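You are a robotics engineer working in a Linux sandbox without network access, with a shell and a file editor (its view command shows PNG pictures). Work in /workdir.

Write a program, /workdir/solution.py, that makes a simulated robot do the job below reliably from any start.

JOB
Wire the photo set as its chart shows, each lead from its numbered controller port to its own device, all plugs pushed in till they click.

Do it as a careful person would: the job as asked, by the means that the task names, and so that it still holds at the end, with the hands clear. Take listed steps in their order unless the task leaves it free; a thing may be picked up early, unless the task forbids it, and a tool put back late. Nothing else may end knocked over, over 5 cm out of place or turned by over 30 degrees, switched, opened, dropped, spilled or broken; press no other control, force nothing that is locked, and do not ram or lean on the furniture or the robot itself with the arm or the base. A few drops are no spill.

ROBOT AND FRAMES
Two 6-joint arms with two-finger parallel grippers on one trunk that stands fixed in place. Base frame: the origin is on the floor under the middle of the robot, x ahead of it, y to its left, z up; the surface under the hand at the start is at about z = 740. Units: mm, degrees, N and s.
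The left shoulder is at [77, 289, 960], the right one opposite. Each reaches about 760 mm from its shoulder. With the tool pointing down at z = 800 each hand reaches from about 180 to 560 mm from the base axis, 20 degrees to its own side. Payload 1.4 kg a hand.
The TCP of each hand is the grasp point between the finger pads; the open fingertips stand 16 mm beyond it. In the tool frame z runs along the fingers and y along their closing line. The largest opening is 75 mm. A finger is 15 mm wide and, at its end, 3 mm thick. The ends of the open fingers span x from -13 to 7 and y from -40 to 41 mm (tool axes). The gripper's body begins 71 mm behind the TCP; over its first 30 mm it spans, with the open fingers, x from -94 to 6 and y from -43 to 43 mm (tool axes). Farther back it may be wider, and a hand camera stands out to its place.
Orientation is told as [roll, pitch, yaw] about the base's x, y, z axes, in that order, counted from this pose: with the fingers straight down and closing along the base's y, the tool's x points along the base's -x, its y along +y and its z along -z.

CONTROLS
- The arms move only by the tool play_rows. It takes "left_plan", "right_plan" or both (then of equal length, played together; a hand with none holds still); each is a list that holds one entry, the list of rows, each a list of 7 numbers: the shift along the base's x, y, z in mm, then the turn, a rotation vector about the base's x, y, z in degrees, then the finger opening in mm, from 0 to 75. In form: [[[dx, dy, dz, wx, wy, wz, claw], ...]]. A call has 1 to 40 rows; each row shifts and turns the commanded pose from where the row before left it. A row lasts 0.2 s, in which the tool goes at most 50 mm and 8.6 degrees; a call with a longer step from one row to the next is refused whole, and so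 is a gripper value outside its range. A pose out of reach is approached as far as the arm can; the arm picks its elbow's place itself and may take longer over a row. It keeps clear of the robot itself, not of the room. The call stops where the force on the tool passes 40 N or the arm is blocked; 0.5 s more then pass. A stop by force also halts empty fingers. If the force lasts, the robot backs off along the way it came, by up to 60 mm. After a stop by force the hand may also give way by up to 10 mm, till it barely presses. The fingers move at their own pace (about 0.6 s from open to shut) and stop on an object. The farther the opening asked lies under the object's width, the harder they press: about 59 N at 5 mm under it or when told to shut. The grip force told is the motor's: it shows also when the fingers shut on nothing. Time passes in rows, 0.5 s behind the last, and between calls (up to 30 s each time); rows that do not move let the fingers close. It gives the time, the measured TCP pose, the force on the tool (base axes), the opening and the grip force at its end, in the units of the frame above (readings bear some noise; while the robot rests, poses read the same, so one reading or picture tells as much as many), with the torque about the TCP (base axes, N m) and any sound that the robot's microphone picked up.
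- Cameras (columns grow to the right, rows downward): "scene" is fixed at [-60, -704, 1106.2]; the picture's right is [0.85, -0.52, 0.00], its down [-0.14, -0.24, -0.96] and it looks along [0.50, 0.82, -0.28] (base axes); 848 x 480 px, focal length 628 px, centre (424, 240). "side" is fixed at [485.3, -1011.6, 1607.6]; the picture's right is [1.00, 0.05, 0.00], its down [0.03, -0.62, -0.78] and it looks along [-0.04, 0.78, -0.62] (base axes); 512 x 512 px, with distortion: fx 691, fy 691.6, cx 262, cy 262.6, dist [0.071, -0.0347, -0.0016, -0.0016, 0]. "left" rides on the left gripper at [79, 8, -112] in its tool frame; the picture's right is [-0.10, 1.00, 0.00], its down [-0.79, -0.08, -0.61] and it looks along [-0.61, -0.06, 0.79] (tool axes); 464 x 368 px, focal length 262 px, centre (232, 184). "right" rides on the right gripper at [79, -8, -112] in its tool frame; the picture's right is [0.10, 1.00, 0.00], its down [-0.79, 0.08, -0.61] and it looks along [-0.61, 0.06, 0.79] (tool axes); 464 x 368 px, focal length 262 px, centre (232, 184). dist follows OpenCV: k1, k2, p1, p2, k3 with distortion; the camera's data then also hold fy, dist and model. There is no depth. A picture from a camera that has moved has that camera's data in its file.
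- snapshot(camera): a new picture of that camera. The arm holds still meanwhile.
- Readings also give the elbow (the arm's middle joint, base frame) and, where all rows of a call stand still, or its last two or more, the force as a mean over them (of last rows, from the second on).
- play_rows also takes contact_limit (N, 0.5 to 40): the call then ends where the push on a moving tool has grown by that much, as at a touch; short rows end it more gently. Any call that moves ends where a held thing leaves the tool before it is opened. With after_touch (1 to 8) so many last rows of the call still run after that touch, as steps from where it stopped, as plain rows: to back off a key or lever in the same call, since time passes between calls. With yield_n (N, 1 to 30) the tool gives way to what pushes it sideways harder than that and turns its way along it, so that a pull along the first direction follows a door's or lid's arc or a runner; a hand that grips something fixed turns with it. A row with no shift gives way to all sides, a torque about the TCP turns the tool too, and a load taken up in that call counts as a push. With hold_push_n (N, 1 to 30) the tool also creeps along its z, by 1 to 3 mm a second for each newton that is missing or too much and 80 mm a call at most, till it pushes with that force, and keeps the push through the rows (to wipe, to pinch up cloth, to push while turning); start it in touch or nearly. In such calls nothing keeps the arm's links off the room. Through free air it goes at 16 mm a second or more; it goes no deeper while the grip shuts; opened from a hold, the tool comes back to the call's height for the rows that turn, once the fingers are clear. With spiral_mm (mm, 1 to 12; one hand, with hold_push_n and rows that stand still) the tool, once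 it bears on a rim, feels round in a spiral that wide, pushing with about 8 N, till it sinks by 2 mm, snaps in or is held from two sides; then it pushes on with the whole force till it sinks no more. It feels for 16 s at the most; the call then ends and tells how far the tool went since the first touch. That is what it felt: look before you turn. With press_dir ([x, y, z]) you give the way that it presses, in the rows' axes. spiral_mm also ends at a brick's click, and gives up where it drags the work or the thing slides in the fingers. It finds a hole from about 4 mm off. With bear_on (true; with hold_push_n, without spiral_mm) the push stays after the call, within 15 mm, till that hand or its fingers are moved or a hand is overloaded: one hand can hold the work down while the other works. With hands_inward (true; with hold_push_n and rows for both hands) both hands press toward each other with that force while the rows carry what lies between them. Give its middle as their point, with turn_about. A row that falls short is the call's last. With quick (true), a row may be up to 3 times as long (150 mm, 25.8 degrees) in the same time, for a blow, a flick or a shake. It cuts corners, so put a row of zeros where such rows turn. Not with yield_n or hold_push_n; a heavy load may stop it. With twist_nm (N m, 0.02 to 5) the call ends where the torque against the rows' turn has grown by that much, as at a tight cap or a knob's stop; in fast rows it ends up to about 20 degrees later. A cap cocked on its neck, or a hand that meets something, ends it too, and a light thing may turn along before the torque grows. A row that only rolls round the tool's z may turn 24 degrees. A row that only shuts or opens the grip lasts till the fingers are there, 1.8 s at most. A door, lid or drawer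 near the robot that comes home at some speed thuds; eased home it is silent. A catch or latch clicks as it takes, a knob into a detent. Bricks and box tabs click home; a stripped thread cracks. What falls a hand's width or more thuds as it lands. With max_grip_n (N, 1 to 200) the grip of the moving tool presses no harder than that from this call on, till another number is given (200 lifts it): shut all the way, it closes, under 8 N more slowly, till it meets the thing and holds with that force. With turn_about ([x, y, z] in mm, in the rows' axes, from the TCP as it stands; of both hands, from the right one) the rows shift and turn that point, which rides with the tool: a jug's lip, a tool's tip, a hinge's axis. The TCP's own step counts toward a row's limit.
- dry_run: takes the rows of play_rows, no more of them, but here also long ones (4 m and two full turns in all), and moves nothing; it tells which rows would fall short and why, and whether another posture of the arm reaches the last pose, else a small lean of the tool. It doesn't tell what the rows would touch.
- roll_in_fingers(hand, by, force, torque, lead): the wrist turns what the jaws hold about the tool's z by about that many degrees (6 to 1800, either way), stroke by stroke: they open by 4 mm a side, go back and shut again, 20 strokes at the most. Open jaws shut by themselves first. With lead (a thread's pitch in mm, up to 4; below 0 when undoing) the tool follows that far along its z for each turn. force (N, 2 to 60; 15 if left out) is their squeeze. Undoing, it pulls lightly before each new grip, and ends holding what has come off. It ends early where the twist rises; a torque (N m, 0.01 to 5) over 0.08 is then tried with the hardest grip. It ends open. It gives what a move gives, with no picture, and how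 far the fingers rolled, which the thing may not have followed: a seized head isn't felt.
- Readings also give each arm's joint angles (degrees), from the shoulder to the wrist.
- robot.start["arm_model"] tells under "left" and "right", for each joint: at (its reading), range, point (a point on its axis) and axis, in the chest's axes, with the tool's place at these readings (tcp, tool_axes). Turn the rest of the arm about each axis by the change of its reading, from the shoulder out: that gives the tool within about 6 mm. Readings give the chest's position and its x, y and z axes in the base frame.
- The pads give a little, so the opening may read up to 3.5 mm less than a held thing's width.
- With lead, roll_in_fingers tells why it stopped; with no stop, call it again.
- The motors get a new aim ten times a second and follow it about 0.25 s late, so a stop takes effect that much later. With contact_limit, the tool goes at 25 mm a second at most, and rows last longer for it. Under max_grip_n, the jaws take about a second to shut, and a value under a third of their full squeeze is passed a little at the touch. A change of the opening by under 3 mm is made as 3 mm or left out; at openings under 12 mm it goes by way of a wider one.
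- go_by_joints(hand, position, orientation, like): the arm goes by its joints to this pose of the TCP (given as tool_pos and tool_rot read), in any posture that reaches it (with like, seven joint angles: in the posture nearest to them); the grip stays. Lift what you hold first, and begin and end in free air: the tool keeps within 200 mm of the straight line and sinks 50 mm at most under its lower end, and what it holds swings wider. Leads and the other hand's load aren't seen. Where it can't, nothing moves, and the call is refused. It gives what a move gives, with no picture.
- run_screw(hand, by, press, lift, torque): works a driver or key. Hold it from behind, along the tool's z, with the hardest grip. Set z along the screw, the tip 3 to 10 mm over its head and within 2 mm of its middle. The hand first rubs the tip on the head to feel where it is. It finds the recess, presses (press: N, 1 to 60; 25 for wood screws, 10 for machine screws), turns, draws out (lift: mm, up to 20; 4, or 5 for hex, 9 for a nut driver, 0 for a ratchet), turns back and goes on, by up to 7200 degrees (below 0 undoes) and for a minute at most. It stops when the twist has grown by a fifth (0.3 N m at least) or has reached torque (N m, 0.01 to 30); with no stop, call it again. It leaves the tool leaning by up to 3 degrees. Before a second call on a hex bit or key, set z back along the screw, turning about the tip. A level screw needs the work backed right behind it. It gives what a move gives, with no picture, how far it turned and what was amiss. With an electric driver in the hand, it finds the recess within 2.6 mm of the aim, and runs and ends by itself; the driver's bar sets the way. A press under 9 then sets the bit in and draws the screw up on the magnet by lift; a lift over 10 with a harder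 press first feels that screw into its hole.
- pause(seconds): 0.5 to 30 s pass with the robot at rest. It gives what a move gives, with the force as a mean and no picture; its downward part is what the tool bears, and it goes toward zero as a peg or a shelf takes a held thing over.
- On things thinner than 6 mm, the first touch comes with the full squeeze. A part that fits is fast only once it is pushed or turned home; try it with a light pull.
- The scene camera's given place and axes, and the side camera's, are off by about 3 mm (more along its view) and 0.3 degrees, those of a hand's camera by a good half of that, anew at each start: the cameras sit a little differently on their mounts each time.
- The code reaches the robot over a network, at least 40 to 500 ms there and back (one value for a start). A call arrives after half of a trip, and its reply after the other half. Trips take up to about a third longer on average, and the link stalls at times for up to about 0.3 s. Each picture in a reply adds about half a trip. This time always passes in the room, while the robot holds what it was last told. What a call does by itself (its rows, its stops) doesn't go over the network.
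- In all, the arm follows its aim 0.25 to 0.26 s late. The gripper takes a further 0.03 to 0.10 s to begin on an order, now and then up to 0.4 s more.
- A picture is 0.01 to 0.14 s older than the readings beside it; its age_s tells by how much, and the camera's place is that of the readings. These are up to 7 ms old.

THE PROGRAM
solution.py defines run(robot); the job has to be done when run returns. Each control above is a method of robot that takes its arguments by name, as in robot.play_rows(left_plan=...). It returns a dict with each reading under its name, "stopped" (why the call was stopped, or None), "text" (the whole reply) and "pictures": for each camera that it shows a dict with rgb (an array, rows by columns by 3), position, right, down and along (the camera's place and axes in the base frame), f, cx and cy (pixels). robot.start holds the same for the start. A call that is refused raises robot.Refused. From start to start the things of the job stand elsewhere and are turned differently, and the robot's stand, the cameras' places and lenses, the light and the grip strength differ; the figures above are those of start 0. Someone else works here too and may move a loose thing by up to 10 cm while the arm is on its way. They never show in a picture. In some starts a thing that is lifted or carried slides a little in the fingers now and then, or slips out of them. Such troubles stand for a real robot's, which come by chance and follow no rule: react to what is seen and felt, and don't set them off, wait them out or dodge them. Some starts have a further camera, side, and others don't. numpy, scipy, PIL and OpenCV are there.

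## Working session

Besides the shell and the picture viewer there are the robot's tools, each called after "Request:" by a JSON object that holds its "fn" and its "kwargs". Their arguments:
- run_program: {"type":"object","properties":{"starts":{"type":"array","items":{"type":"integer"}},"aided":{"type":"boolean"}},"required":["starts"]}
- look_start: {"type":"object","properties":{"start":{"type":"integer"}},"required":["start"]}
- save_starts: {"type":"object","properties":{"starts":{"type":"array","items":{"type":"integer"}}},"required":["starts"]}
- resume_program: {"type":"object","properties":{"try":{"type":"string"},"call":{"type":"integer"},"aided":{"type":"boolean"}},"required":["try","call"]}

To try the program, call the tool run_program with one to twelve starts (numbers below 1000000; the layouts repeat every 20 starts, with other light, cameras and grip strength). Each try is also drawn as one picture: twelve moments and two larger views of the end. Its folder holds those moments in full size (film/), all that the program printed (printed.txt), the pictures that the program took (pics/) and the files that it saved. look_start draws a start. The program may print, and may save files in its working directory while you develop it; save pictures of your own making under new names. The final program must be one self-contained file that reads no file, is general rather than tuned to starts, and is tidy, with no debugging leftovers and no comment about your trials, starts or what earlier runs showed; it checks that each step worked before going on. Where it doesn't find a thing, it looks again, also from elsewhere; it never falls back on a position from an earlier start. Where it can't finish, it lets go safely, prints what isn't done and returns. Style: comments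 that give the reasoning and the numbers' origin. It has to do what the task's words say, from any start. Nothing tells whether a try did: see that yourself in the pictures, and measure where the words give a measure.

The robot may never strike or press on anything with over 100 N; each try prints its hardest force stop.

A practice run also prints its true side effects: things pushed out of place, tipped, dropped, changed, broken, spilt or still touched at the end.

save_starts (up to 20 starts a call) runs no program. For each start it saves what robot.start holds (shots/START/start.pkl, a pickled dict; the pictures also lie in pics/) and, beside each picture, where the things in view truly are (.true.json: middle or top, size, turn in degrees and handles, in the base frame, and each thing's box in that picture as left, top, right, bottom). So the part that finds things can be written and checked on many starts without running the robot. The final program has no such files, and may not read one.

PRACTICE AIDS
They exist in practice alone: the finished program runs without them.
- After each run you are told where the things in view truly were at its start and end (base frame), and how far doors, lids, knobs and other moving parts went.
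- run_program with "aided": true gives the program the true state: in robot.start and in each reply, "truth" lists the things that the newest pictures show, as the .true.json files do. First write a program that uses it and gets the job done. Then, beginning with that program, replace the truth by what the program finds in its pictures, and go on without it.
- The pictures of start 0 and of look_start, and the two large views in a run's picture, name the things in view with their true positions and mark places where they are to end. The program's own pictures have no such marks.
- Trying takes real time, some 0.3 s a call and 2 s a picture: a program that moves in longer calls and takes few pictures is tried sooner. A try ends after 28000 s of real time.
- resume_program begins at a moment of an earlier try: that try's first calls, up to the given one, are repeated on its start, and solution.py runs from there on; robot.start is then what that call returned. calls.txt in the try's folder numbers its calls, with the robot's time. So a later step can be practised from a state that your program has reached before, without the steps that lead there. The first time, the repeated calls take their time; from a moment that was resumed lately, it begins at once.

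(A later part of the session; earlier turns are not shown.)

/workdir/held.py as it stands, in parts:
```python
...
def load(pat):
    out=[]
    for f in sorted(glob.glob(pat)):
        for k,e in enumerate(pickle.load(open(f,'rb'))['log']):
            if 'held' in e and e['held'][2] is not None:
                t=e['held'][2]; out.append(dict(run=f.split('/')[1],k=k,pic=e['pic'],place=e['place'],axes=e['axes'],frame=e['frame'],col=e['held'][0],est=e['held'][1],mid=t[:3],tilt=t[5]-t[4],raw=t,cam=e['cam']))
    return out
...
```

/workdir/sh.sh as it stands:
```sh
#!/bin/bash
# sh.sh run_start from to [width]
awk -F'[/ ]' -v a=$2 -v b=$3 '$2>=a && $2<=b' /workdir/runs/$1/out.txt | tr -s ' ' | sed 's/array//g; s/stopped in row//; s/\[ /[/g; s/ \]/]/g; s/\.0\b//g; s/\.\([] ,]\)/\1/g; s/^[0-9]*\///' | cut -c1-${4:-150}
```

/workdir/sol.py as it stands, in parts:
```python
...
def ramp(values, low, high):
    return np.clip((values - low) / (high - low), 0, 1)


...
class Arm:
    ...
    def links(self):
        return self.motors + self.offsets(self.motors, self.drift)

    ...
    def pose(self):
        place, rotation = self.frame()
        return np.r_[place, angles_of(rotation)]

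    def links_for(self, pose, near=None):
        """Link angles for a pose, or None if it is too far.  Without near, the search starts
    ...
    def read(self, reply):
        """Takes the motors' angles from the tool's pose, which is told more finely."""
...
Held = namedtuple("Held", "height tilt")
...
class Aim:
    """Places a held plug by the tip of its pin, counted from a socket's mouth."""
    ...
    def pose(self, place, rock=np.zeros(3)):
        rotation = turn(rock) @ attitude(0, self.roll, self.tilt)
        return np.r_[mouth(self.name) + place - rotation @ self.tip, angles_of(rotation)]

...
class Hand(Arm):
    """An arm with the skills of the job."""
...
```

View /workdir/runs/018_start118/film.png

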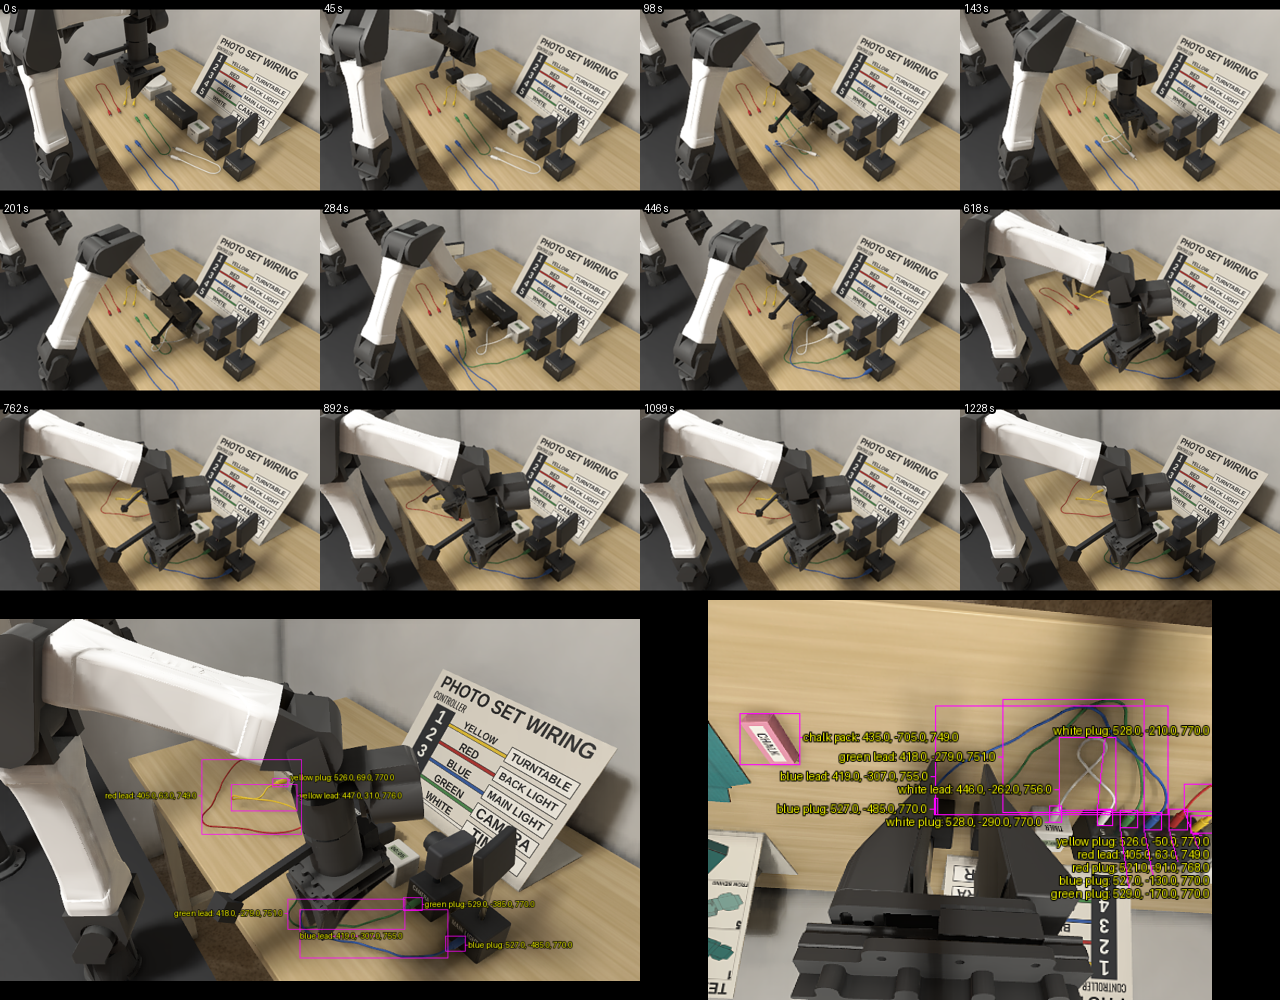

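```bash
cd /workdir; cat > t27.py <<'E'
import pickle,numpy as np,sys,sol
from sol import *
np.set_printoptions(precision=1,suppress=True,linewidth=200)
d=pickle.load(open('runs/018_start118/log.pkl','rb'))
class R: start=d['start']
e=d['log'][91]
h=Hand(R,'left',np.array([540,-130,740.]),{})
h.cal=d['log'][90]['cal']
print(h.cal)
print(e['read']['left_joint angles'], h.limits)
h.read(e['read'])
print(h.links(),h.pose())
aim=Aim('port 2',Held(1.5,34.77),0,34.77)
phases, swell = np.arange(1, 21) * np.pi / 5, ramp(10 - np.abs(np.arange(-9, 11)), 0, 3)
rocks = swell[:, None] * np.c_[0 * phases, 4 * np.cos(phases), 4 * np.sin(phases)]
for r in rocks[:12]:
    print(r,h.links_for(aim.pose(np.array([0,-1.2,2]),r),h.links()),h.links_for(aim.pose(np.array([0,-1.2,2]),r)))
E
python t27.py
```

```text
[  -0.3   -0.1    0.3   -3.4   -0.9   -1.     0.     0.1    0.     0.4    0.4    0.3    0.2   -0.     0.    -0.     0.2    0.    -0.3   -0.9    0.4    0.    -0.1    0.   553.4 -128.9  739.8    0.2
   -0.9    0. ]
[44.8, 74.3, 0.0, 34.6, 47.2, 114.9, 40.6] [[-148.  -88.    2.  -88.    2. -118.]
 [ 173.  118.  175.   88.  178.  118.]]
[ 44.4  75.   34.8  44.4 113.8  39.7] [-22.   40.8  28.9   0.9   0.3  35.5]
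[0.  1.1 0.8] [ 44.1  79.9  23.9  51.6 112.3  39.9] [ 44.1  79.9  23.9  51.6 112.3  39.9]
[0.  0.8 2.5] None None
[ 0.  -1.2  3.8] [ 44.9  78.2  28.2  48.7 115.5  43. ] [ 44.9  78.2  28.2  48.7 115.5  43. ]
[ 0.  -3.2  2.4] [ 45.2  73.2  39.3  40.4 116.3  41.1] [ 45.2  73.2  39.3  40.4 116.3  41.1]
[ 0. -4.  0.] [ 45.1  70.5  45.2  35.4 115.6  38.4] [ 45.1  70.5  45.2  35.4 115.6  38.4]
[ 0.  -3.2 -2.4] [ 44.6  69.8  46.5  34.4 113.8  36. ] [ 44.6  69.8  46.5  34.4 113.8  36. ]
[ 0.  -1.2 -3.8] [ 44.   71.   43.   37.6 111.6  34.7] [ 44.   71.   43.   37.6 111.6  34.7]
[ 0.   1.2 -3.8] [ 43.5  74.6  34.7  44.3 109.9  35. ] [ 43.5  74.6  34.7  44.3 109.9  35. ]
[ 0.   3.2 -2.4] None None
[ 0.  4. -0.] None None
[0.  3.2 2.4] None None
[0.  1.2 3.8] None None
```

```bash
cd /workdir; ./sh.sh 018_start111 195 360 170
```

```text
195 move [-31.3 -2.3 59.1 -0.8 -0.7 35.1] miss [1.7 -0.8 -1.8 -0.2 -0.3 0] 
195 RESULT blue port 3 True
197 travel right [-239.8 -321.4 187.9 0 0 10] 0 26.9 miss [0.9 1.3 -0.2 -0.3 0.6 0.1] 
198 travel left [-225 330 195 0 0 3] 0 54 miss [-2 0.2 -1.5 -0.4 0.6 -0.2] 
200 travel left [-225 160 195 0 0 3] 0 54 miss [-0.3 -0.3 1.8 0.1 0.4 0.1] 
201 travel left [-110 100 130 -70 0 0] 2 -inf miss [-115.6 60.5 67.2 70.1 0.5 3.1] FAILED
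203 travel left [-120 30 85 0 -15 35] 0 54 miss [0.6 1.1 0.4 0.2 -0.2 -0.2] 
205 travel left [-140 170 95 -30 10 38] 0 54 miss [-0.1 -0.9 -0.2 0.1 -0.2 -0.2] 
207 travel left [-140 300 100 10 0 33] 0 54 miss [1.2 0.8 1.1 -0 0.2 0.2] 
208 cal [0.98, 0.94, 0.84, 0.81, 0.94] [880, 877, 877, 876, 878]
208 SURVEY left [0.8 0.4 -0.3 3.3 2.6 -0.3] [0.2 0 -0 0.2 0.2 0.2] [524.2 -128.9 741.1] {'yellow': [-67, 232], 'red': [-216, 190], 'green': [-113, -101], 'white': [-93, -
209 travel left [-85 242.4 125 -80 0 0] 0 50.72 miss [-0 0.6 1.2 0.3 0.3 0.1] 
210 #61 look 74 81 rings 0 shift [1.2 -1.4 0.4 -0.3 0.2 0.3]
210 found yellow [([-24, 233], -90, 0.72, ([-24, 232, 6, -89, 0])), ([-66, 232], -87, 0.67, ([-66, 232, 6, -89, 0]))]
211 travel left [-65.8 232.4 40.8 -79.3 0 35] 0 13.39 miss [1.5 1.6 -0.8 0.1 0.2 -0.7] 
212 LOOSE 52.06 163 [-1.2 -1.2 0.6 0.8 -2.2 2.6]
212 #62 look 52 163 rings 0 shift [0 0 0 0 0 0]
212 close yellow [-67 235.7 5.8] -90.67 0 0.83 [-66 232 6 -89 0]
213 move [-67 235.7 13.8 -74.7 0 35] miss [-0.8 0 -0.4 -0.4 -0.1 -0.2] 
214 move [-67 235.7 4.8 -74.7 0 35] miss [-2.9 0.6 1.8 0.4 -0.7 -0.3] 
216 GRIP 10.4 48.9 [-66.6 236 6.6 -74.1 -0 35.1]
217 move [-66.6 236 61.6 -74.1 -0 35.1] miss [3.8 -0.7 0.3 0.1 0.6 0.1] 
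218 #63 look 79 86 rings 0 shift [0.6 -0.4 0.2 0.1 0 0.1]
218 held yellow 1.5 35.12 1 1 [-2.4 -1.7 7.1 -0.1 0 35.2]
219 travel left [-57 76 56.5 0 0 35.1] 0 30 miss [-1.5 -0.1 3.5 -0.3 -0.1 0.1] 
220 #64 look 138 161 rings 2 shift [0.6 0.2 0.8 -0 0 0.1]
220 held yellow 1.5 35.12 1 1 [-3.7 -0.4 6.6 -1 0 35.3]
221 move [-40 76.4 41.5 -0 0 35.1] miss [-0.8 -1 1.6 -0.2 0 -0.2] 
222 move [-27 76.4 40.5 -0 0 35.1] miss [-1.6 0.6 1.2 -0.2 0.2 -0.3] 
223 move [-21 76.4 40.5 -0 0 35.1] miss [-7.8 1.6 0.4 -0.4 1.1 -1.2] 
223 TOUCH port 1 0 [-6.8 -2.1 11.9]
224 move [-27.8 76.4 13.5 -0 0 35.1] miss [1.9 3 9.7 1 0.4 0.4] 
224 SWEEP -3.6 [-3.9 -0.2 -5.2]
226 PUSH 7 [-3.1 1.9 -6] [0.1 0.1 -0.6] [2, -8, -1] 10.3 [7 0 -8 6 20]
227 move [-25.1 81.9 34.5 -0 0 35.1] miss [0.2 0.4 -11.1 0.1 0.1 -0.8] 
228 STRAIGHTEN [-2.9 2.4 -5.4] [7 0 -8 6 20]
229 move [-25.1 81.9 39.5 -0 0 35.1] miss [-0.2 0.2 -15.8 0 0.1 -0.8] 
230 STRAIGHTEN [-3.3 2.1 -5.1] [7 0 -8 6 20]
231 move [-25.1 81.9 44.5 -0 0 35.1] miss [0.1 0.6 -20 0.1 0.1 -0.6] 
232 STRAIGHTEN [-3 2.6 -4.2] [7 0 -8 6 20]
234 PUSH 12 [-1.7 4.3 -9.9] [-0.1 0.5 -1.2] [-1.6, -8.2, -2.6] 10.3 [6 0 -10 8 27]
235 move [-23.7 84.3 30.6 -0 0 35.1] miss [0.7 -2.5 -11 -0.1 -0.4 -0.5] 
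236 STRAIGHTEN [-1 1.8 -9.1] [6 0 -10 8 28]
237 move [-23.7 84.3 35.6 -0 0 35.1] miss [0.4 -2.1 -15.7 -0.1 -0.3 -0.5] 
238 STRAIGHTEN [-1.3 2.2 -8.8] [6 0 -10 8 28]
239 move [-23.7 84.3 40.6 -0 0 35.1] miss [0.4 -1.9 -20.3 -0.1 -0.3 -0.5] 
240 STRAIGHTEN [-1.3 2.5 -8.4] [6 0 -10 8 28]
242 PUSH 16 [0.1 4.1 -12.8] [0.2 0.5 -0.4] [0, -10.7, -0.7] 10.3 [5 0 -12 11 34]
243 move [-21.9 84.1 27.7 -0 0 35.1] miss [0.6 -2 -10.9 -0 0.2 -0.2] 
244 STRAIGHTEN [0.7 2.1 -11.7] [5 0 -12 10 34]
245 move [-21.9 84.1 32.7 -0 0 35.1] miss [0.9 -1.5 -15.4 0 -0 0.1] 
246 STRAIGHTEN [1.1 2.6 -11.1] [5 0 -12 10 35]
247 move [-21.9 84.1 37.7 -0 0 35.1] miss [0.7 -1.7 -19.5 0 0 0] 
248 STRAIGHTEN [0.8 2.4 -10.2] [5 0 -12 10 34]
250 PUSH 20 [1.9 4.2 -12.7] [0.3 0.6 -0.1] [0, -10.5, -2.2] 10.4 [4 0 -13 10 36]
251 move [-20.1 84.2 27.8 -0 0 35.1] miss [0.5 -1.9 -11.1 -0 -0.2 0.3] 
252 STRAIGHTEN [2.4 2.4 -11.7] [4 0 -13 10 36]
253 move [-20.1 84.2 32.8 -0 0 35.1] miss [-0.2 -1.2 -14.6 0 -0.1 -0] 
254 STRAIGHTEN [1.7 3 -10.4] [5 0 -12 9 34]
255 move [-20.1 84.2 37.8 -0 0 35.1] miss [-0.1 -1.6 -19.2 -0.1 -0.2 -0.1] 
256 STRAIGHTEN [1.8 2.6 -10] [5 0 -12 9 34]
258 PUSH 23 [4.6 4.4 -12.1] [0.4 0.8 0.8] [-0.3, -10.8, -2.2] 10.3 [4 0 -13 11 36]
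259 move [-17.4 84.4 28.4 -0 0 35.1] miss [0.6 -1.8 -10.9 0.1 0.1 0.6] 
260 STRAIGHTEN [5.3 2.6 -10.7] [4 0 -12 10 35]
261 move [-17.4 84.4 33.4 -0 0 35.1] miss [0.7 -1.7 -15.6 0 -0.1 0.3] 
262 STRAIGHTEN [5.4 2.7 -10.5] [4 0 -12 10 35]
263 move [-17.4 84.4 38.4 -0 0 35.1] miss [-0.3 -1.7 -19.8 -0.2 -0.7 -0.6] 
264 STRAIGHTEN [4.4 2.6 -10.1] [5 0 -12 10 34]
266 PUSH 26 [8.1 3.9 -11.9] [0.7 0.2 1.7] [2.2, -13.2, -2.5] 10.4 [4 0 -13 11 37]
267 move [-13.9 83.9 28.6 -0 0 35.1] miss [-1.2 -1.5 -10.4 -0.2 -1.2 -0.4] 
268 STRAIGHTEN [6.9 2.4 -10.5] [5 0 -11 9 32]
269 move [-13.9 83.9 33.6 -0 0 35.1] miss [-1.7 -1.4 -14.4 -0.2 -1 -0.6] 
270 STRAIGHTEN [6.5 2.5 -9.5] [6 0 -11 8 29]
271 move [-13.9 83.9 38.6 -0 0 35.1] miss [-1.9 -1.6 -18.7 -0.2 -0.9 -0.6] 
272 STRAIGHTEN [6.3 2.3 -8.9] [6 0 -11 8 29]
274 PUSH 28 [9.6 4.3 -11.7] [1 0.1 1.9] [-2.8, -6.6, -3.5] 10.4 [4 -1 -13 12 37]
275 move [-12.4 84.3 28.8 -0 0 35.1] miss [-0.4 -1.7 -11.5 -0.1 -1.4 -0] 
276 STRAIGHTEN [9.2 2.5 -11.2] [4 0 -12 10 35]
277 move [-12.4 84.3 33.8 -0 0 35.1] miss [-0.6 -1.9 -15.6 -0.2 -1.2 -0.1] 
278 STRAIGHTEN [8.9 2.3 -10.4] [4 0 -12 10 35]
279 move [-12.4 84.3 38.8 -0 0 35.1] miss [-1.2 -1.5 -19.8 -0.1 -1.1 -0.4] 
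280 STRAIGHTEN [8.4 2.8 -9.6] [5 0 -11 9 31]
281 STOPPED  13 (left hand): the force on the tool passed its limit at 40 N (the reading [5.7, -8.3, 1.3]
282 PUSH 30 [16 3.3 -10.4] [-0.4 -0.9 2.6] [5.7, -8.3, 1.3] 10.4 [4 0 -13 10 38]
283 move [-30.9 83.5 17.1 -0.4 -0.9 37.7] miss [14.7 6.5 0.9 1.8 -0.3 3.3] 
286 move [-38.7 91 44 1.7 -1.1 41.1] miss [5.8 11.7 -2.9 1.5 1.5 1.2] 
288 travel left [-39.1 80 54.7 0 0 35] 0 33.82 miss [1.1 -3.8 5.3 -0.4 -0.4 0.8] 
289 #94 look 122 148 rings 3 shift [0.4 0.1 0.4 -0.1 0.1 0.1]
290 move [-24.7 80 34.2 -0 0 35] miss [-0.4 -1.6 2.3 -0.6 -0.4 0.2] 
291 move [-19 80 26 -0 0 35] miss [-1.7 -0.8 1.8 -0.2 0.1 -0] 
292 GRIP 0 42.3 [-19.1 79.2 28.9 0 0.3 35.3]
295 move [-39.1 78.1 58.6 -0.1 0.2 35.4] miss [-1.9 0.9 -5 0.3 0.2 -0.7] 
295 RESULT yellow port 1 False
296 travel left [-85 242.8 125 -80 0 0] 0 38.78 miss [-2.4 0.6 -1.9 -0.1 -0.5 -0.7] 
297 #95 look 72 75 rings 0 shift [-1 -0.6 -0.2 -0.2 -0.2 0.1]
297 found yellow [([-25, 213], 32, 0.8, ([-26, 213, 6, 32, 0]))]
298 travel left [-25.3 212.9 40.8 32.2 -10 35] 0 13.7 miss [0.2 -2 1.1 -0.5 -0.4 -0.1] 
299 #96 look 92 127 rings 1 shift [0.1 0.1 0.2 -0 0 0]
299 close yellow [-27.8 212.2 7.1] 31.67 5 0.8 [-26 213 6 32 0]
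300 move [-27.8 212.2 13.8 31.7 0 40] miss [0.3 -2.3 -0.1 -0.1 -0.6 -0.4] 
301 move [-27.8 212.2 4.8 31.7 0 40] miss [1.8 0.9 3.1 0.2 0.2 1] 
303 GRIP 10.4 49 [-25.4 212.2 7.6 31.9 -0.1 41.4]
304 move [-25.4 212.2 62.6 31.9 -0.1 41.4] miss [2.2 -3.3 2.1 -0.2 -0.7 0.2] 
305 #97 look 127 160 rings 2 shift [-0.1 -0.7 -1.3 0 -0.2 -0.2]
305 held yellow 2.81 36.35 1 1 [1.9 -0.9 4.6 0.2 0 41.1]
306 travel left [-57 76 55.2 0 0 36.4] 0 8.92 miss [-3.8 0.4 -0.7 -0.4 0.4 -0.4] 
307 #98 look 133 159 rings 2 shift [0.5 0.6 0.2 0.1 0 0.1]
307 held yellow 2.81 36.35 1 1 [1.2 -0.8 4.2 0.4 -5 35.9]
308 move [-40 76.4 40.2 -0 0 36.4] miss [0.6 -0.8 -0.8 -0.1 -0.1 0] 
309 move [-27 76.4 39.2 -0 0 36.4] miss [-1.9 1.1 -0.4 -0.2 0.3 -0.3] 
310 move [-21 76.4 39.2 -0 0 36.4] miss [-3.1 3.2 1.4 -0.1 0.9 -0.9] 
310 TOUCH port 1 0 [-2 -0.5 13.1]
311 move [-23 76.4 12.2 -0 0 36.4] miss [1 3.3 15.2 0.8 0.6 0.5] 
311 SWEEP -3.6 [-0 -0 0.4]
313 PUSH 7 [2.1 1.9 3.5] [0.5 0 -0.8] [4.5, -7.9, -0.8] 10.3 [6 0 -2 1 5]
315 PUSH 12 [3.4 4.5 3.2] [0.2 1 -1.2] [-0.1, -8.7, -0.6] 10.3 [4 0 -1 1 4]
317 PUSH 16 [7.2 4.1 4.8] [0.7 0.6 -0.3] snap [-1.2, -8.1, -2.3] 10.3 [0 0 -1 1 2]
320 move [-33.1 83 60 1 0.3 36.4] miss [-2.1 1.1 -3.1 0.3 0.4 -0.1] 
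320 RESULT yellow port 1 True
322 travel left [-85 222.9 125 -80 0 0] 0 19.42 miss [-3.4 -0.2 -1.2 -0.3 -0.4 -1] 
323 #102 look 60 68 rings 0 shift [0.3 1.1 -0.1 0.2 0 -0.2]
323 found yellow [([-81, 68], -153, 0.43, ([-34, 99, 9, 38, 15]))]
324 travel left [-225 160 195 0 0 3] 0 54 miss [-1.2 2.6 1.3 -0.3 0.3 0.2] 
325 #103 look 215 231 rings 0 shift [-0.5 0.5 -0.9 -0.1 0.2 -0.1]
325 found yellow [([-79, 72], 42, 0.48, ([-34, 99, 9, 38, 15])), ([-141, 44], -180, 0.42, ([-34, 99, 9, 38, 15]))]
326 travel left [-225 330 195 0 0 3] 0 54 miss [2.7 -0.8 2.6 0.2 -0.4 0.7] 
327 #104 look 145 153 rings 0 shift [-0.6 0.4 -0.2 0.1 0.1 -0.1]
327 found yellow [([-33, 98], 27, 0.77, ([-34, 99, 9, 38, 15])), ([-158, 51], 147, 0.45, ([-34, 99, 9, 38, 15])), ([-76, 68], 180, 0.42, ([-34, 99, 9, 38, 15]))]
328 travel left [-85 143.9 125 -80 0 12] 0 54 miss [0.3 -0.8 0.2 0 -0.1 -0] 
329 #105 look 83 97 rings 0 shift [-0.2 -0.5 -0.2 -0.1 -0 0.1]
329 found yellow [([-33, 96], 23, 0.71, ([-34, 99, 9, 38, 15])), ([-79, 71], -153, 0.41, ([-34, 99, 9, 38, 15]))]
330 travel left [-85 142.1 125 -80 0 12] 0 54 miss [1.1 1.4 -4.3 0.5 0.1 -0.3] 
331 #106 look 80 94 rings 0 shift [-0.9 -0 -0.5 -0.2 -0.1 -0.1]
331 found yellow [([-34, 97], 29, 0.66, ([-34, 99, 9, 38, 15])), ([-79, 66], 179, 0.45, ([-34, 99, 9, 38, 15]))]
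332 travel left [-33.1 80 54.7 0 0 35] 0 13.74 miss [-0.5 -0.5 -0 -0.1 -0.1 -0.1] 
333 #107 look 114 135 rings 2 shift [0.4 0.5 0.2 0 0.1 0]
334 move [-18.7 80 34.2 -0 0 35] miss [-0.6 -2.2 1.5 -0.4 -0.4 0] 
335 move [-13 80 26 -0 0 35] miss [1 -2.3 2.5 -0.3 -0.1 0.5] 
337 GRIP 10.3 51 [-11.1 80.5 28.5 -0.1 0.6 35.5]
339 PUSH -6 [10.7 -2.9 6.5] [-0.1 -1.5 0.2] [15.9, -6.1, -4.9] 10.3 [2 0 0 0 0]
341 PUSH -11 [-55.3 -7 -9.7] [-5.3 1.8 -11.4] pop [7.1, -6.8, -2.5] 10.3 [50 14 -21 28 16]
343 travel left [-100 332 420 0 0 50] 0 54 miss [-3 0.2 6.6 -0.5 -0.5 0.9] 
343 HUNG [-103 332.2 426.6 -0.5 -0.5 50.9]
344 travel left [-57 76 54 0 0 35] 0 31.03 miss [-2.8 1.2 -8.7 0.2 0.3 -0.8] 
345 #110 look 115 143 rings 2 shift [0.6 1.2 0 0.1 0.2 0.1]
345 held yellow 4 35 1 1 [0.4 -1.9 -1.3 -0.3 0 34.3]
346 move [-40 76.4 39 -0 0 35] miss [0.7 -0.4 -0.1 -0.1 0.1 0.2] 
347 move [-27 76.4 38 -0 0 35] miss [0 -0.2 0.1 -0.3 0.1 0.1] 
348 move [-21 76.4 38 -0 0 35] miss [-0.3 1 3.5 0.1 0 -0] 
348 TOUCH port 1 0 [0.7 -2.6 15.5]
349 move [-20.3 76.4 11 -0 0 35] miss [-0.9 2.1 2.6 0.3 0.7 -0.1] 
349 SWEEP -3.6 [0.8 -1.5 -12.4]
350 move [-20.2 75.8 40.7 -0 0 35] miss [-0.1 2.3 -6.7 0.2 0.5 -0] 
350 SWEEP -3.6 [1.7 -1.8 8]
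352 PUSH 7 [5.5 2.8 4.4] [0.3 0.3 -0.5] [3.1, -6.4, -3.1] 10.3 [5 0 0 0 -1]
354 PUSH 12 [7.9 4.8 3.9] [0.5 0.8 -0.7] [-1.2, -6.7, -2.9] 10.3 [2 0 0 0 -1]
356 PUSH 16 [10 4.6 4] [1 0.8 -0.4] snap [2.9, -10.5, -2.5] 10.3 [0 0 0 0 -1]
359 move [-29.1 82.1 58.8 1 0.2 35.1] miss [-0.5 1.4 -4.2 0.3 0.3 -0.1] 
359 RESULT yellow port 1 True
```

```bash
cd /workdir; ./sh.sh 018_start117 169 199 170; echo ...; ./sh.sh 018_start117 293 400 170
```

```text
169 move [-34.2 -1.3 61.4 -0.8 -0.9 34.9] miss [1.9 -1.3 -0.8 -0.4 0.1 0] 
169 RESULT blue port 3 True
171 travel right [-207.9 -191.4 125 80 0 0] 0 24.25 miss [-1.1 1.4 2.6 0.1 -0.1 -0] 
172 #45 look 83 99 rings 0 shift [0.1 -0.3 0 -0.2 -0 -0]
172 found blue [([-187, -186], 82, 0.77, ([-186, -185, 6, 80, 0]))]
173 travel right [-187.2 -185.6 40.8 81.7 0 35] 0 54 miss [-2.6 -0.9 -2.2 0 0.2 -0.5] 
174 #46 look 91 124 rings 0 shift [-0 0.1 0 0.1 -0 -0]
174 close blue [-186.1 -185.8 5.8] 81 0 0.8 [-186 -185 6 80 0]
175 move [-186.1 -185.8 13.8 81 0 35] miss [-2.6 0.8 -0.6 0.2 0.5 0.1] 
176 move [-186.1 -185.8 4.8 81 0 35] miss [-1.3 1 4.4 0.2 0.2 0.2] 
178 GRIP 5.6 9.2 [-183.3 -185.7 9.4 80.8 -0.6 35.3]
181 move [-187 -205.5 39.3 80.7 -0.6 35.5] miss [3.9 1.2 2.6 0.1 -0.9 0.4] 
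182 travel right [-187.2 -195.6 125 80 0 0] 0 54 miss [-0.5 0.9 -0.3 0.1 -0.1 0.3] 
183 #47 look 108 118 rings 0 shift [0.4 0.5 0 0.1 -0 0.1]
183 found blue [([-174, -178], 28, 0.8, ([-174, -178, 6, 27, 0])), ([-283, -35], 87, 0.49, ([-174, -178, 6, 27, 0]))]
184 travel right [-173.8 -177.6 40.8 27.8 0 35] 0 54 miss [-2.2 1 -1.6 0.1 -0.1 -0.5] 
185 #48 look 222 270 rings 0 shift [0.7 -1.7 0.3 -0.3 -0.1 0.1]
185 close blue [-174.6 -177.6 5.8] 27.33 0 0.75 [-174 -178 6 27 0]
186 move [-174.6 -177.6 13.8 27.3 0 35] miss [-1.8 0.9 0.8 0.4 0.5 0] 
187 move [-174.6 -177.6 4.8 27.3 0 35] miss [2.4 -1.3 2.1 -0.5 -0.1 0.3] 
189 GRIP 10.2 51.8 [-170.2 -179.1 7 26.3 -0.3 35.7]
190 move [-170.2 -179.1 62 26.3 -0.3 35.7] miss [5.9 1.9 5.5 0.1 -0.3 1.5] 
191 #49 look 268 314 rings 0 shift [-0.3 1.3 0.1 0.2 0.2 0]
191 held blue 1.5 35.72 1 1 [2.9 -0.1 2.3 -0.6 1 36.7]
192 travel right [-57 -358 56.9 0 40 35.7] 0 20.35 miss [-19.7 93.4 9.2 6.4 14.2 -4.8] 
194 travel right [-174.6 -177.6 30.8 27.3 0 35] 0 29.09 miss [24 -18.6 13.3 -3 -3.7 3.5] 
197 move [-169.7 -206 71.4 23.8 -4 38.7] miss [4 2.2 4.7 0.5 0 1.2] 
197 RESULT blue main light False
199 travel right [-174.6 -187.6 125 80 0 0] 0 54 miss [-1.3 -1.3 -0.2 -0 0.5 -0.5] 
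...
293 move [-36.5 202.9 59.3 0.6 -0.3 34.4] miss [1.3 0.7 -0.5 0.4 -0.2 0] 
293 RESULT yellow turntable True
295 travel left [-105.2 17.3 125 -80 0 12] 0 21.14 miss [0.4 0.7 1.9 -0.3 0.6 -0] 
296 #77 look 74 99 rings 0 shift [-0.4 -0.6 0.2 -0.1 -0 0.1]
296 found red [([-105, -29], -106, 0.91, ([-105, -30, 6, -104, 0])), ([-65, -40], -105, 0.8, ([-64, -41, 6, -104, 0]))]
297 travel left [-64.6 -39.6 40.8 -81.3 10 39] 0 9.8 miss [-3.6 2.1 -4.9 -0.8 -0.4 -1] 
298 #78 look 62 86 rings 1 shift [0.2 -0.4 0.4 -0.1 0.2 -0]
298 close red [-64.5 -39.5 5.8] -103.67 0 0.58 [-64 -41 6 -104 0]
299 move [-64.5 -39.5 13.8 -79.7 10 39] miss [0.3 1.1 1 0.2 0.2 -0.1] 
300 move [-64.5 -39.5 4.8 -79.7 10 39] miss [1.6 -0.3 7.1 0.3 0.2 0.4] 
302 GRIP 10.2 48.4 [-64.3 -42.5 10.5 -79.8 9.5 39.9]
303 move [-64.3 -42.5 65.5 -79.8 9.5 39.9] miss [-0.3 0 -5.5 -0 -0.2 -0.2] 
304 #79 look 82 114 rings 0 shift [0.8 1.9 -1.1 0.4 -0.2 -0.2]
304 held red 1.5 39.94 0.98 0.98 [-1.3 -0.3 7.4 0.4 0 39.2]
305 STOPPED  11 (left hand): the force on the tool passed its limit at 40 N (the reading [-6.6, 2.7, 3.4]
305 travel left [-57 341.9 56.8 0 35 39.9] 0 21.27 miss [-8.1 -248.4 17.6 -40 -22.2 11.4] FAILED
307 travel left [-85 -39.5 30.8 -79.7 0 39] 0 25.4 miss [3.2 -1 4.7 -0.1 0.6 0.4] 
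308 move [-85 -39.5 4.8 -79.7 0 39] miss [-5 4 6.3 0.5 -0.9 -0.6] 
311 move [-93.3 -13.5 40.1 -79 -1 38.4] miss [-1.1 0.6 -3.9 -0.4 -0.1 -0.5] 
311 RESULT red back light False
312 travel left [-85 6.5 125 -80 0 12] 0 40.56 miss [5.1 -2 2.9 -0.1 0.7 1] 
313 #80 look 71 93 rings 0 shift [0.9 0 0.4 0.1 0.2 0.1]
313 found red [([-115, -26], -81, 0.63, ([-115, -27, 6, -81, 0])), ([-91, -40], -74, 0.6, ([-90, -41, 11, -81, -24])), ([-112, -3], -62, 0.47, ([-115, -27, 6, -81, 0]))]
314 travel left [-90.9 -40.5 40.8 -74.2 0 39] 0 35.67 miss [-3.4 3.3 -6.3 0.2 -0.7 -0.9] 
315 #81 look 78 101 rings 0 shift [-1.7 0.6 -1.3 -0.2 -0.2 -0.3]
315 close red [-95.5 -41.1 5.8] -62 0 0.35 [-91 -42 11 -83 -24]
316 travel left [-102.8 12.6 125 -80 0 12] 0 42.77 miss [1.6 0.3 1.3 -0 0.4 0.1] 
317 #82 look 73 95 rings 0 shift [0.7 0 0.3 0 0.2 0]
317 found red [([-92, -41], -76, 0.59, ([-91, -42, 11, -83, -24])), ([-111, -6], -62, 0.47, ([-115, -27, 6, -81, 0]))]
318 travel left [-92.2 -41.4 40.8 -76.3 0 39] 0 37.01 miss [-1.3 0.7 -2 -0.1 -0 -0.1] 
319 #83 look 75 96 rings 0 shift [0.4 -0.3 0.3 -0.2 0.2 0.1]
319 close red [-94.5 -39.6 5.8] -67.33 0 0.42 [-91 -42 11 -83 -24]
320 travel left [-92.2 4.6 125 -80 0 12] 0 41.08 miss [-0.3 0.6 0.6 -0 0.3 -0] 
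321 #84 look 73 93 rings 0 shift [0.5 0.3 0.2 0.1 0.1 -0]
321 found red [([-92, -42], -76, 0.61, ([-91, -42, 11, -83, -24])), ([-112, -5], -63, 0.47, ([-115, -27, 6, -81, 0]))]
322 travel left [-92 -42.2 40.8 -75.5 0 39] 0 36.85 miss [-3.1 2 -7.9 -0.2 -0.5 -0.7] 
323 #85 look 67 91 rings 0 shift [-0.1 -0.1 -0.1 -0.1 0.1 -0]
323 close red [-95.3 -39.8 5.8] -58.83 0 0.32 [-91 -42 11 -83 -24]
325 travel left [-92 3.8 125 -80 0 12] 0 40.48 miss [1.5 -1.2 1.2 0.2 0.3 0.4] 
326 #86 look 73 93 rings 0 shift [0.8 -0.1 0.3 0.1 0.1 0.1]
326 found red [([-112, -7], -64, 0.47, ([-115, -27, 6, -81, 0]))]
327 travel left [-225 -10 195 0 0 3] 0 54 miss [-2.3 1.4 0.8 -0.1 0.3 -0.9] 
328 #87 look 211 244 rings 0 shift [0.8 1.3 -1.1 -0 0.3 0]
328 found red [([-115, -26], -80, 0.49, ([-115, -27, 6, -81, 0]))]
329 travel left [-225 160 195 0 0 3] 0 54 miss [3.4 -0.1 3.2 0.3 -0.3 1] 
330 #88 look 206 230 rings 0 shift [-0.4 0.8 -0.3 0.1 0.3 -0.1]
330 found red [([-115, -26], -81, 0.53, ([-115, -27, 6, -81, 0]))]
331 travel left [-115.3 -25.7 40.8 -81.2 0 39] 0 54 miss [0.7 0 -1.6 0.2 0.2 0] 
332 #89 look 69 110 rings 0 shift [0.4 -0 0.2 -0 0.1 0]
332 close red [-114.7 -23.6 5.8] -81.67 0 0.41 [-115 -27 6 -81 0]
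333 move [-114.7 -23.6 13.8 -81.7 0 39] miss [-1.4 0.1 -1.2 -0.2 -0.2 -0.3] 
334 move [-114.7 -23.6 4.8 -81.7 0 39] miss [-1 -1 3.5 0.1 -0.2 -0] 
336 GRIP 10.9 47.6 [-113.2 -26.2 8.6 -81.3 0.1 39.5]
337 move [-113.2 -26.2 63.6 -81.3 0.1 39.5] miss [2.7 -2.5 1.1 -0 0.2 0.1] 
338 #90 look 113 159 rings 0 shift [0.7 1.3 -0.7 0.4 -0.1 -0.2]
338 held red 1.5 39.52 0.82 0.82 [-0.4 -0.1 4.1 -0.2 0 39.1]
339 STOPPED  10 (left hand): the force on the tool passed its limit at 41 N (the reading [0.9, -4.5, -5.6]
339 travel left [-57 341.9 56.8 0 35 39.5] 0 25.25 miss [-32.4 -304.1 41.2 -52.9 -26.7 18.3] FAILED
341 travel left [-114.7 -23.6 30.8 -81.7 0 39] 0 54 miss [4.8 -4.3 6.9 -0 1.3 1.6] 
342 move [-114.7 -23.6 4.8 -81.7 0 39] miss [4.5 -8.8 30.6 -0.5 0.6 3.1] 
345 move [-113 -10.8 63.9 -82.2 0.4 42.8] miss [-1 0.1 -2.2 -0.1 -0.1 -0.4] 
345 RESULT red back light False
347 travel left [-114.7 22.4 125 -80 0 12] 0 54 miss [-0 -0.9 1.4 0.5 0 0.3] 
348 #91 look 74 99 rings 0 shift [0.5 -0.3 0.3 -0 0.1 0.1]
348 found red [([-107, -36], -91, 0.68, ([-107, -36, 6, -90, 0])), ([-32, -25], -64, 0.49, ([-32, -25, 15, -85, -37]))]
349 travel left [-107.3 -35.7 40.8 -91.3 0 39] 0 51.31 miss [-3 3.9 -5.9 0.2 -0.5 -0.6] 
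350 #92 look 101 160 rings 0 shift [-0.1 0.1 -0.2 -0.1 0.1 -0.1]
350 close red [-106.6 -32.1 5.8] -90.83 0 0.47 [-107 -36 6 -90 0]
351 travel left [-107.3 10.3 125 -80 0 12] 0 54 miss [0.2 -1 1.7 0.1 0.2 0.3] 
352 #93 look 78 97 rings 1 shift [0.7 0.2 0.3 0 0.1 0]
352 found red [([-107, -36], -91, 0.85, ([-107, -36, 6, -90, 0])), ([-32, -25], -66, 0.48, ([-32, -25, 15, -85, -37]))]
353 travel left [-107 -35.7 40.8 -91.3 0 39] 0 51.05 miss [-1.8 2.3 -4.2 -0.1 -0.4 -0.7] 
354 #94 look 104 160 rings 0 shift [-0 -0.1 0 -0.1 0.1 -0]
354 close red [-106.6 -34 5.8] -90.83 0 0.58 [-107 -36 6 -90 0]
355 move [-106.6 -34 13.8 -90.8 0 39] miss [-1.2 -1.2 -0.6 0.1 -0.2 0] 
356 move [-106.6 -34 4.8 -90.8 0 39] miss [-0.9 -1.4 3.4 -0.1 -0.2 0.5] 
358 GRIP 10.6 54.9 [-105.6 -36.3 8.1 -90.9 0.3 39.8]
359 move [-105.6 -36.3 63.1 -90.9 0.3 39.8] miss [3.3 -2.7 2.3 0.2 0.8 0.6] 
360 #95 look 127 199 rings 0 shift [0.2 0.9 -0.6 0.2 -0.2 -0.1]
360 held red 1.5 39.83 1 1 [-2 0.2 0.7 -1.6 1 40.2]
361 STOPPED  16 (left hand): the arm was blocked; the commanded pose is now the measured [2.9, -10.1, -2.2]
361 travel left [-57 341.9 56.8 0 35 39.8] 0 25.08 miss [-22.2 -304.1 50.1 -47.8 -31.3 21.4] FAILED
363 travel left [-106.6 -34 30.8 -90.8 0 39] 0 51.31 miss [-4 0.7 -0.3 -0.1 -0.9 -0.2] 
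364 move [-106.6 -34 4.8 -90.8 0 39] miss [-5.2 5.5 2.8 0.1 -1 -1.2] 
367 move [-113.7 -6.8 37 -90.9 -1.9 37.8] miss [-1.7 -0.6 -1.1 0 -0.2 0] 
367 RESULT red back light False
368 travel left [-106.6 12 125 -80 0 12] 0 54 miss [0.1 -1.7 2.1 -0.1 0.2 0.2] 
369 #96 look 72 97 rings 1 shift [0.7 0.1 0.3 0 0.1 0]
369 found red [([-112, -30], -95, 0.8, ([-112, -30, 9, -91, -15])), ([-31, -21], -64, 0.42, ([-30, -22, 15, -84, -38]))]
370 travel left [-112.5 -29.6 40.8 -94.8 0 39] 0 54 miss [-1.8 1.6 -2.9 -0.2 -0.3 -0.2] 
371 #97 look 118 189 rings 0 shift [-0.2 -0 -0.1 -0.1 0 -0]
371 close red [-111 -24.6 9.6] -89.33 -15 0.48 [-112 -30 9 -91 -15]
372 travel left [-112.5 16.4 125 -80 0 12] 0 54 miss [-0.7 1 2.3 -0 0.1 0] 
373 #98 look 78 99 rings 1 shift [0.4 0.4 0.2 0 0.1 -0]
373 found red [([-113, -30], -95, 0.81, ([-112, -30, 9, -91, -15]))]
374 travel left [-112.6 -29.8 40.8 -94.5 0 39] 0 54 miss [-1 0.1 -2.7 0 -0.2 -0] 
375 #99 look 116 185 rings 0 shift [0 -0.2 0.1 -0.1 0.1 -0]
375 close red [-112.9 -36.3 5.8] -90.5 0 0.38 [-112 -30 9 -91 -15]
376 travel left [-112.6 16.2 125 -80 0 12] 0 54 miss [0.3 -0.5 1.2 0.2 0.2 0] 
377 #100 look 73 98 rings 1 shift [0.4 0.2 0.2 -0 0.1 -0]
377 found red [([-113, -30], -95, 0.81, ([-112, -30, 9, -91, -15]))]
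378 travel left [-112.6 -29.5 40.8 -94.8 0 39] 0 54 miss [0.4 0.9 -2.5 0.1 -0.1 -0.4] 
379 #101 look 113 185 rings 0 shift [-0 -0 0.1 -0.1 0.1 -0]
379 close red [-113.9 -26.6 5.8] -80.33 0 0.38 [-112 -30 9 -91 -15]
380 travel left [-112.6 16.5 125 -80 0 12] 0 54 miss [0.9 0.1 1.8 0.1 0.2 0.1] 
381 #102 look 75 98 rings 1 shift [0.5 0.1 0.2 0 0.1 0]
381 found red [([-30, -21], -64, 0.41, ([-30, -22, 15, -84, -38]))]
382 travel left [-225 -10 195 0 0 3] 0 54 miss [-2.9 1 0.5 -0.3 -0.1 -1] 
383 #103 look 213 239 rings 0 shift [0.6 1.1 -0.8 0 0.2 -0]
383 found red [([-22, -22], -108, 0.57, ([-30, -22, 15, -84, -38]))]
384 travel left [-85 23.6 125 -80 0 12] 0 54 miss [-1.6 0.7 0.2 0.5 -0.7 0.2] 
385 #104 look 67 86 rings 0 shift [-0.7 -0.9 0.2 -0.1 -0.1 0.1]
385 found red []
386 travel left [-225 -10 195 0 0 3] 0 54 miss [-2.1 0.3 2 -0.3 -0.3 -0.5] 
387 #105 look 215 242 rings 0 shift [0.4 0.9 -0.6 0 0.2 -0]
387 found red [([-21, -23], -106, 0.54, ([-30, -22, 15, -84, -38]))]
388 travel left [-85 22.8 125 -80 0 12] 0 54 miss [-1.4 0.2 0.9 0.1 -0.4 0.2] 
389 #106 look 67 88 rings 0 shift [-0.7 -0.8 0.2 -0.1 -0.1 0.1]
389 found red []
390 travel left [-225 -10 195 0 0 3] 0 54 miss [-1.9 0.6 -0.5 -0.1 0 -0.8] 
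391 #107 look 219 242 rings 0 shift [0.7 0.8 -0.7 -0 0.1 0]
391 found red [([-21, -23], -105, 0.55, ([-30, -22, 15, -84, -38]))]
392 travel left [-85 23 125 -80 0 12] 0 54 miss [0.6 -0.5 0.4 0.2 -0.2 -0] 
393 #108 look 67 87 rings 0 shift [-0.4 -0.6 0.2 -0 -0.1 0.1]
393 found red [([-31, -22], -64, 0.42, ([-30, -22, 15, -84, -38]))]
394 travel left [-225 -10 195 0 0 3] 0 54 miss [-1.5 1 1 -0.2 -0.2 -0.3] 
395 #109 look 217 245 rings 0 shift [0.1 0.7 -0.7 -0 0.1 -0.1]
395 found red [([-21, -23], -108, 0.59, ([-30, -22, 15, -84, -38]))]
396 travel left [-85 23.4 125 -80 0 12] 0 54 miss [0.2 0.9 1 0.1 -0.1 0.2] 
397 #110 look 67 87 rings 0 shift [-0.5 -0.6 0.2 -0 -0.1 0.1]
397 found red [([-31, -22], -64, 0.41, ([-30, -22, 15, -84, -38]))]
398 travel left [-225 -10 195 0 0 3] 0 54 miss [-1.3 0.6 -0.4 -0.1 0.1 -0.5] 
399 #111 look 215 246 rings 0 shift [0.2 0.8 -0.6 -0 0.2 -0]
399 found red [([-21, -23], -107, 0.59, ([-30, -22, 15, -84, -38]))]
400 travel left [-242.3 479.9 188.6 0 0 10] 0 54 miss [3.4 3.9 -1.4 0.2 0 0.1] 
```

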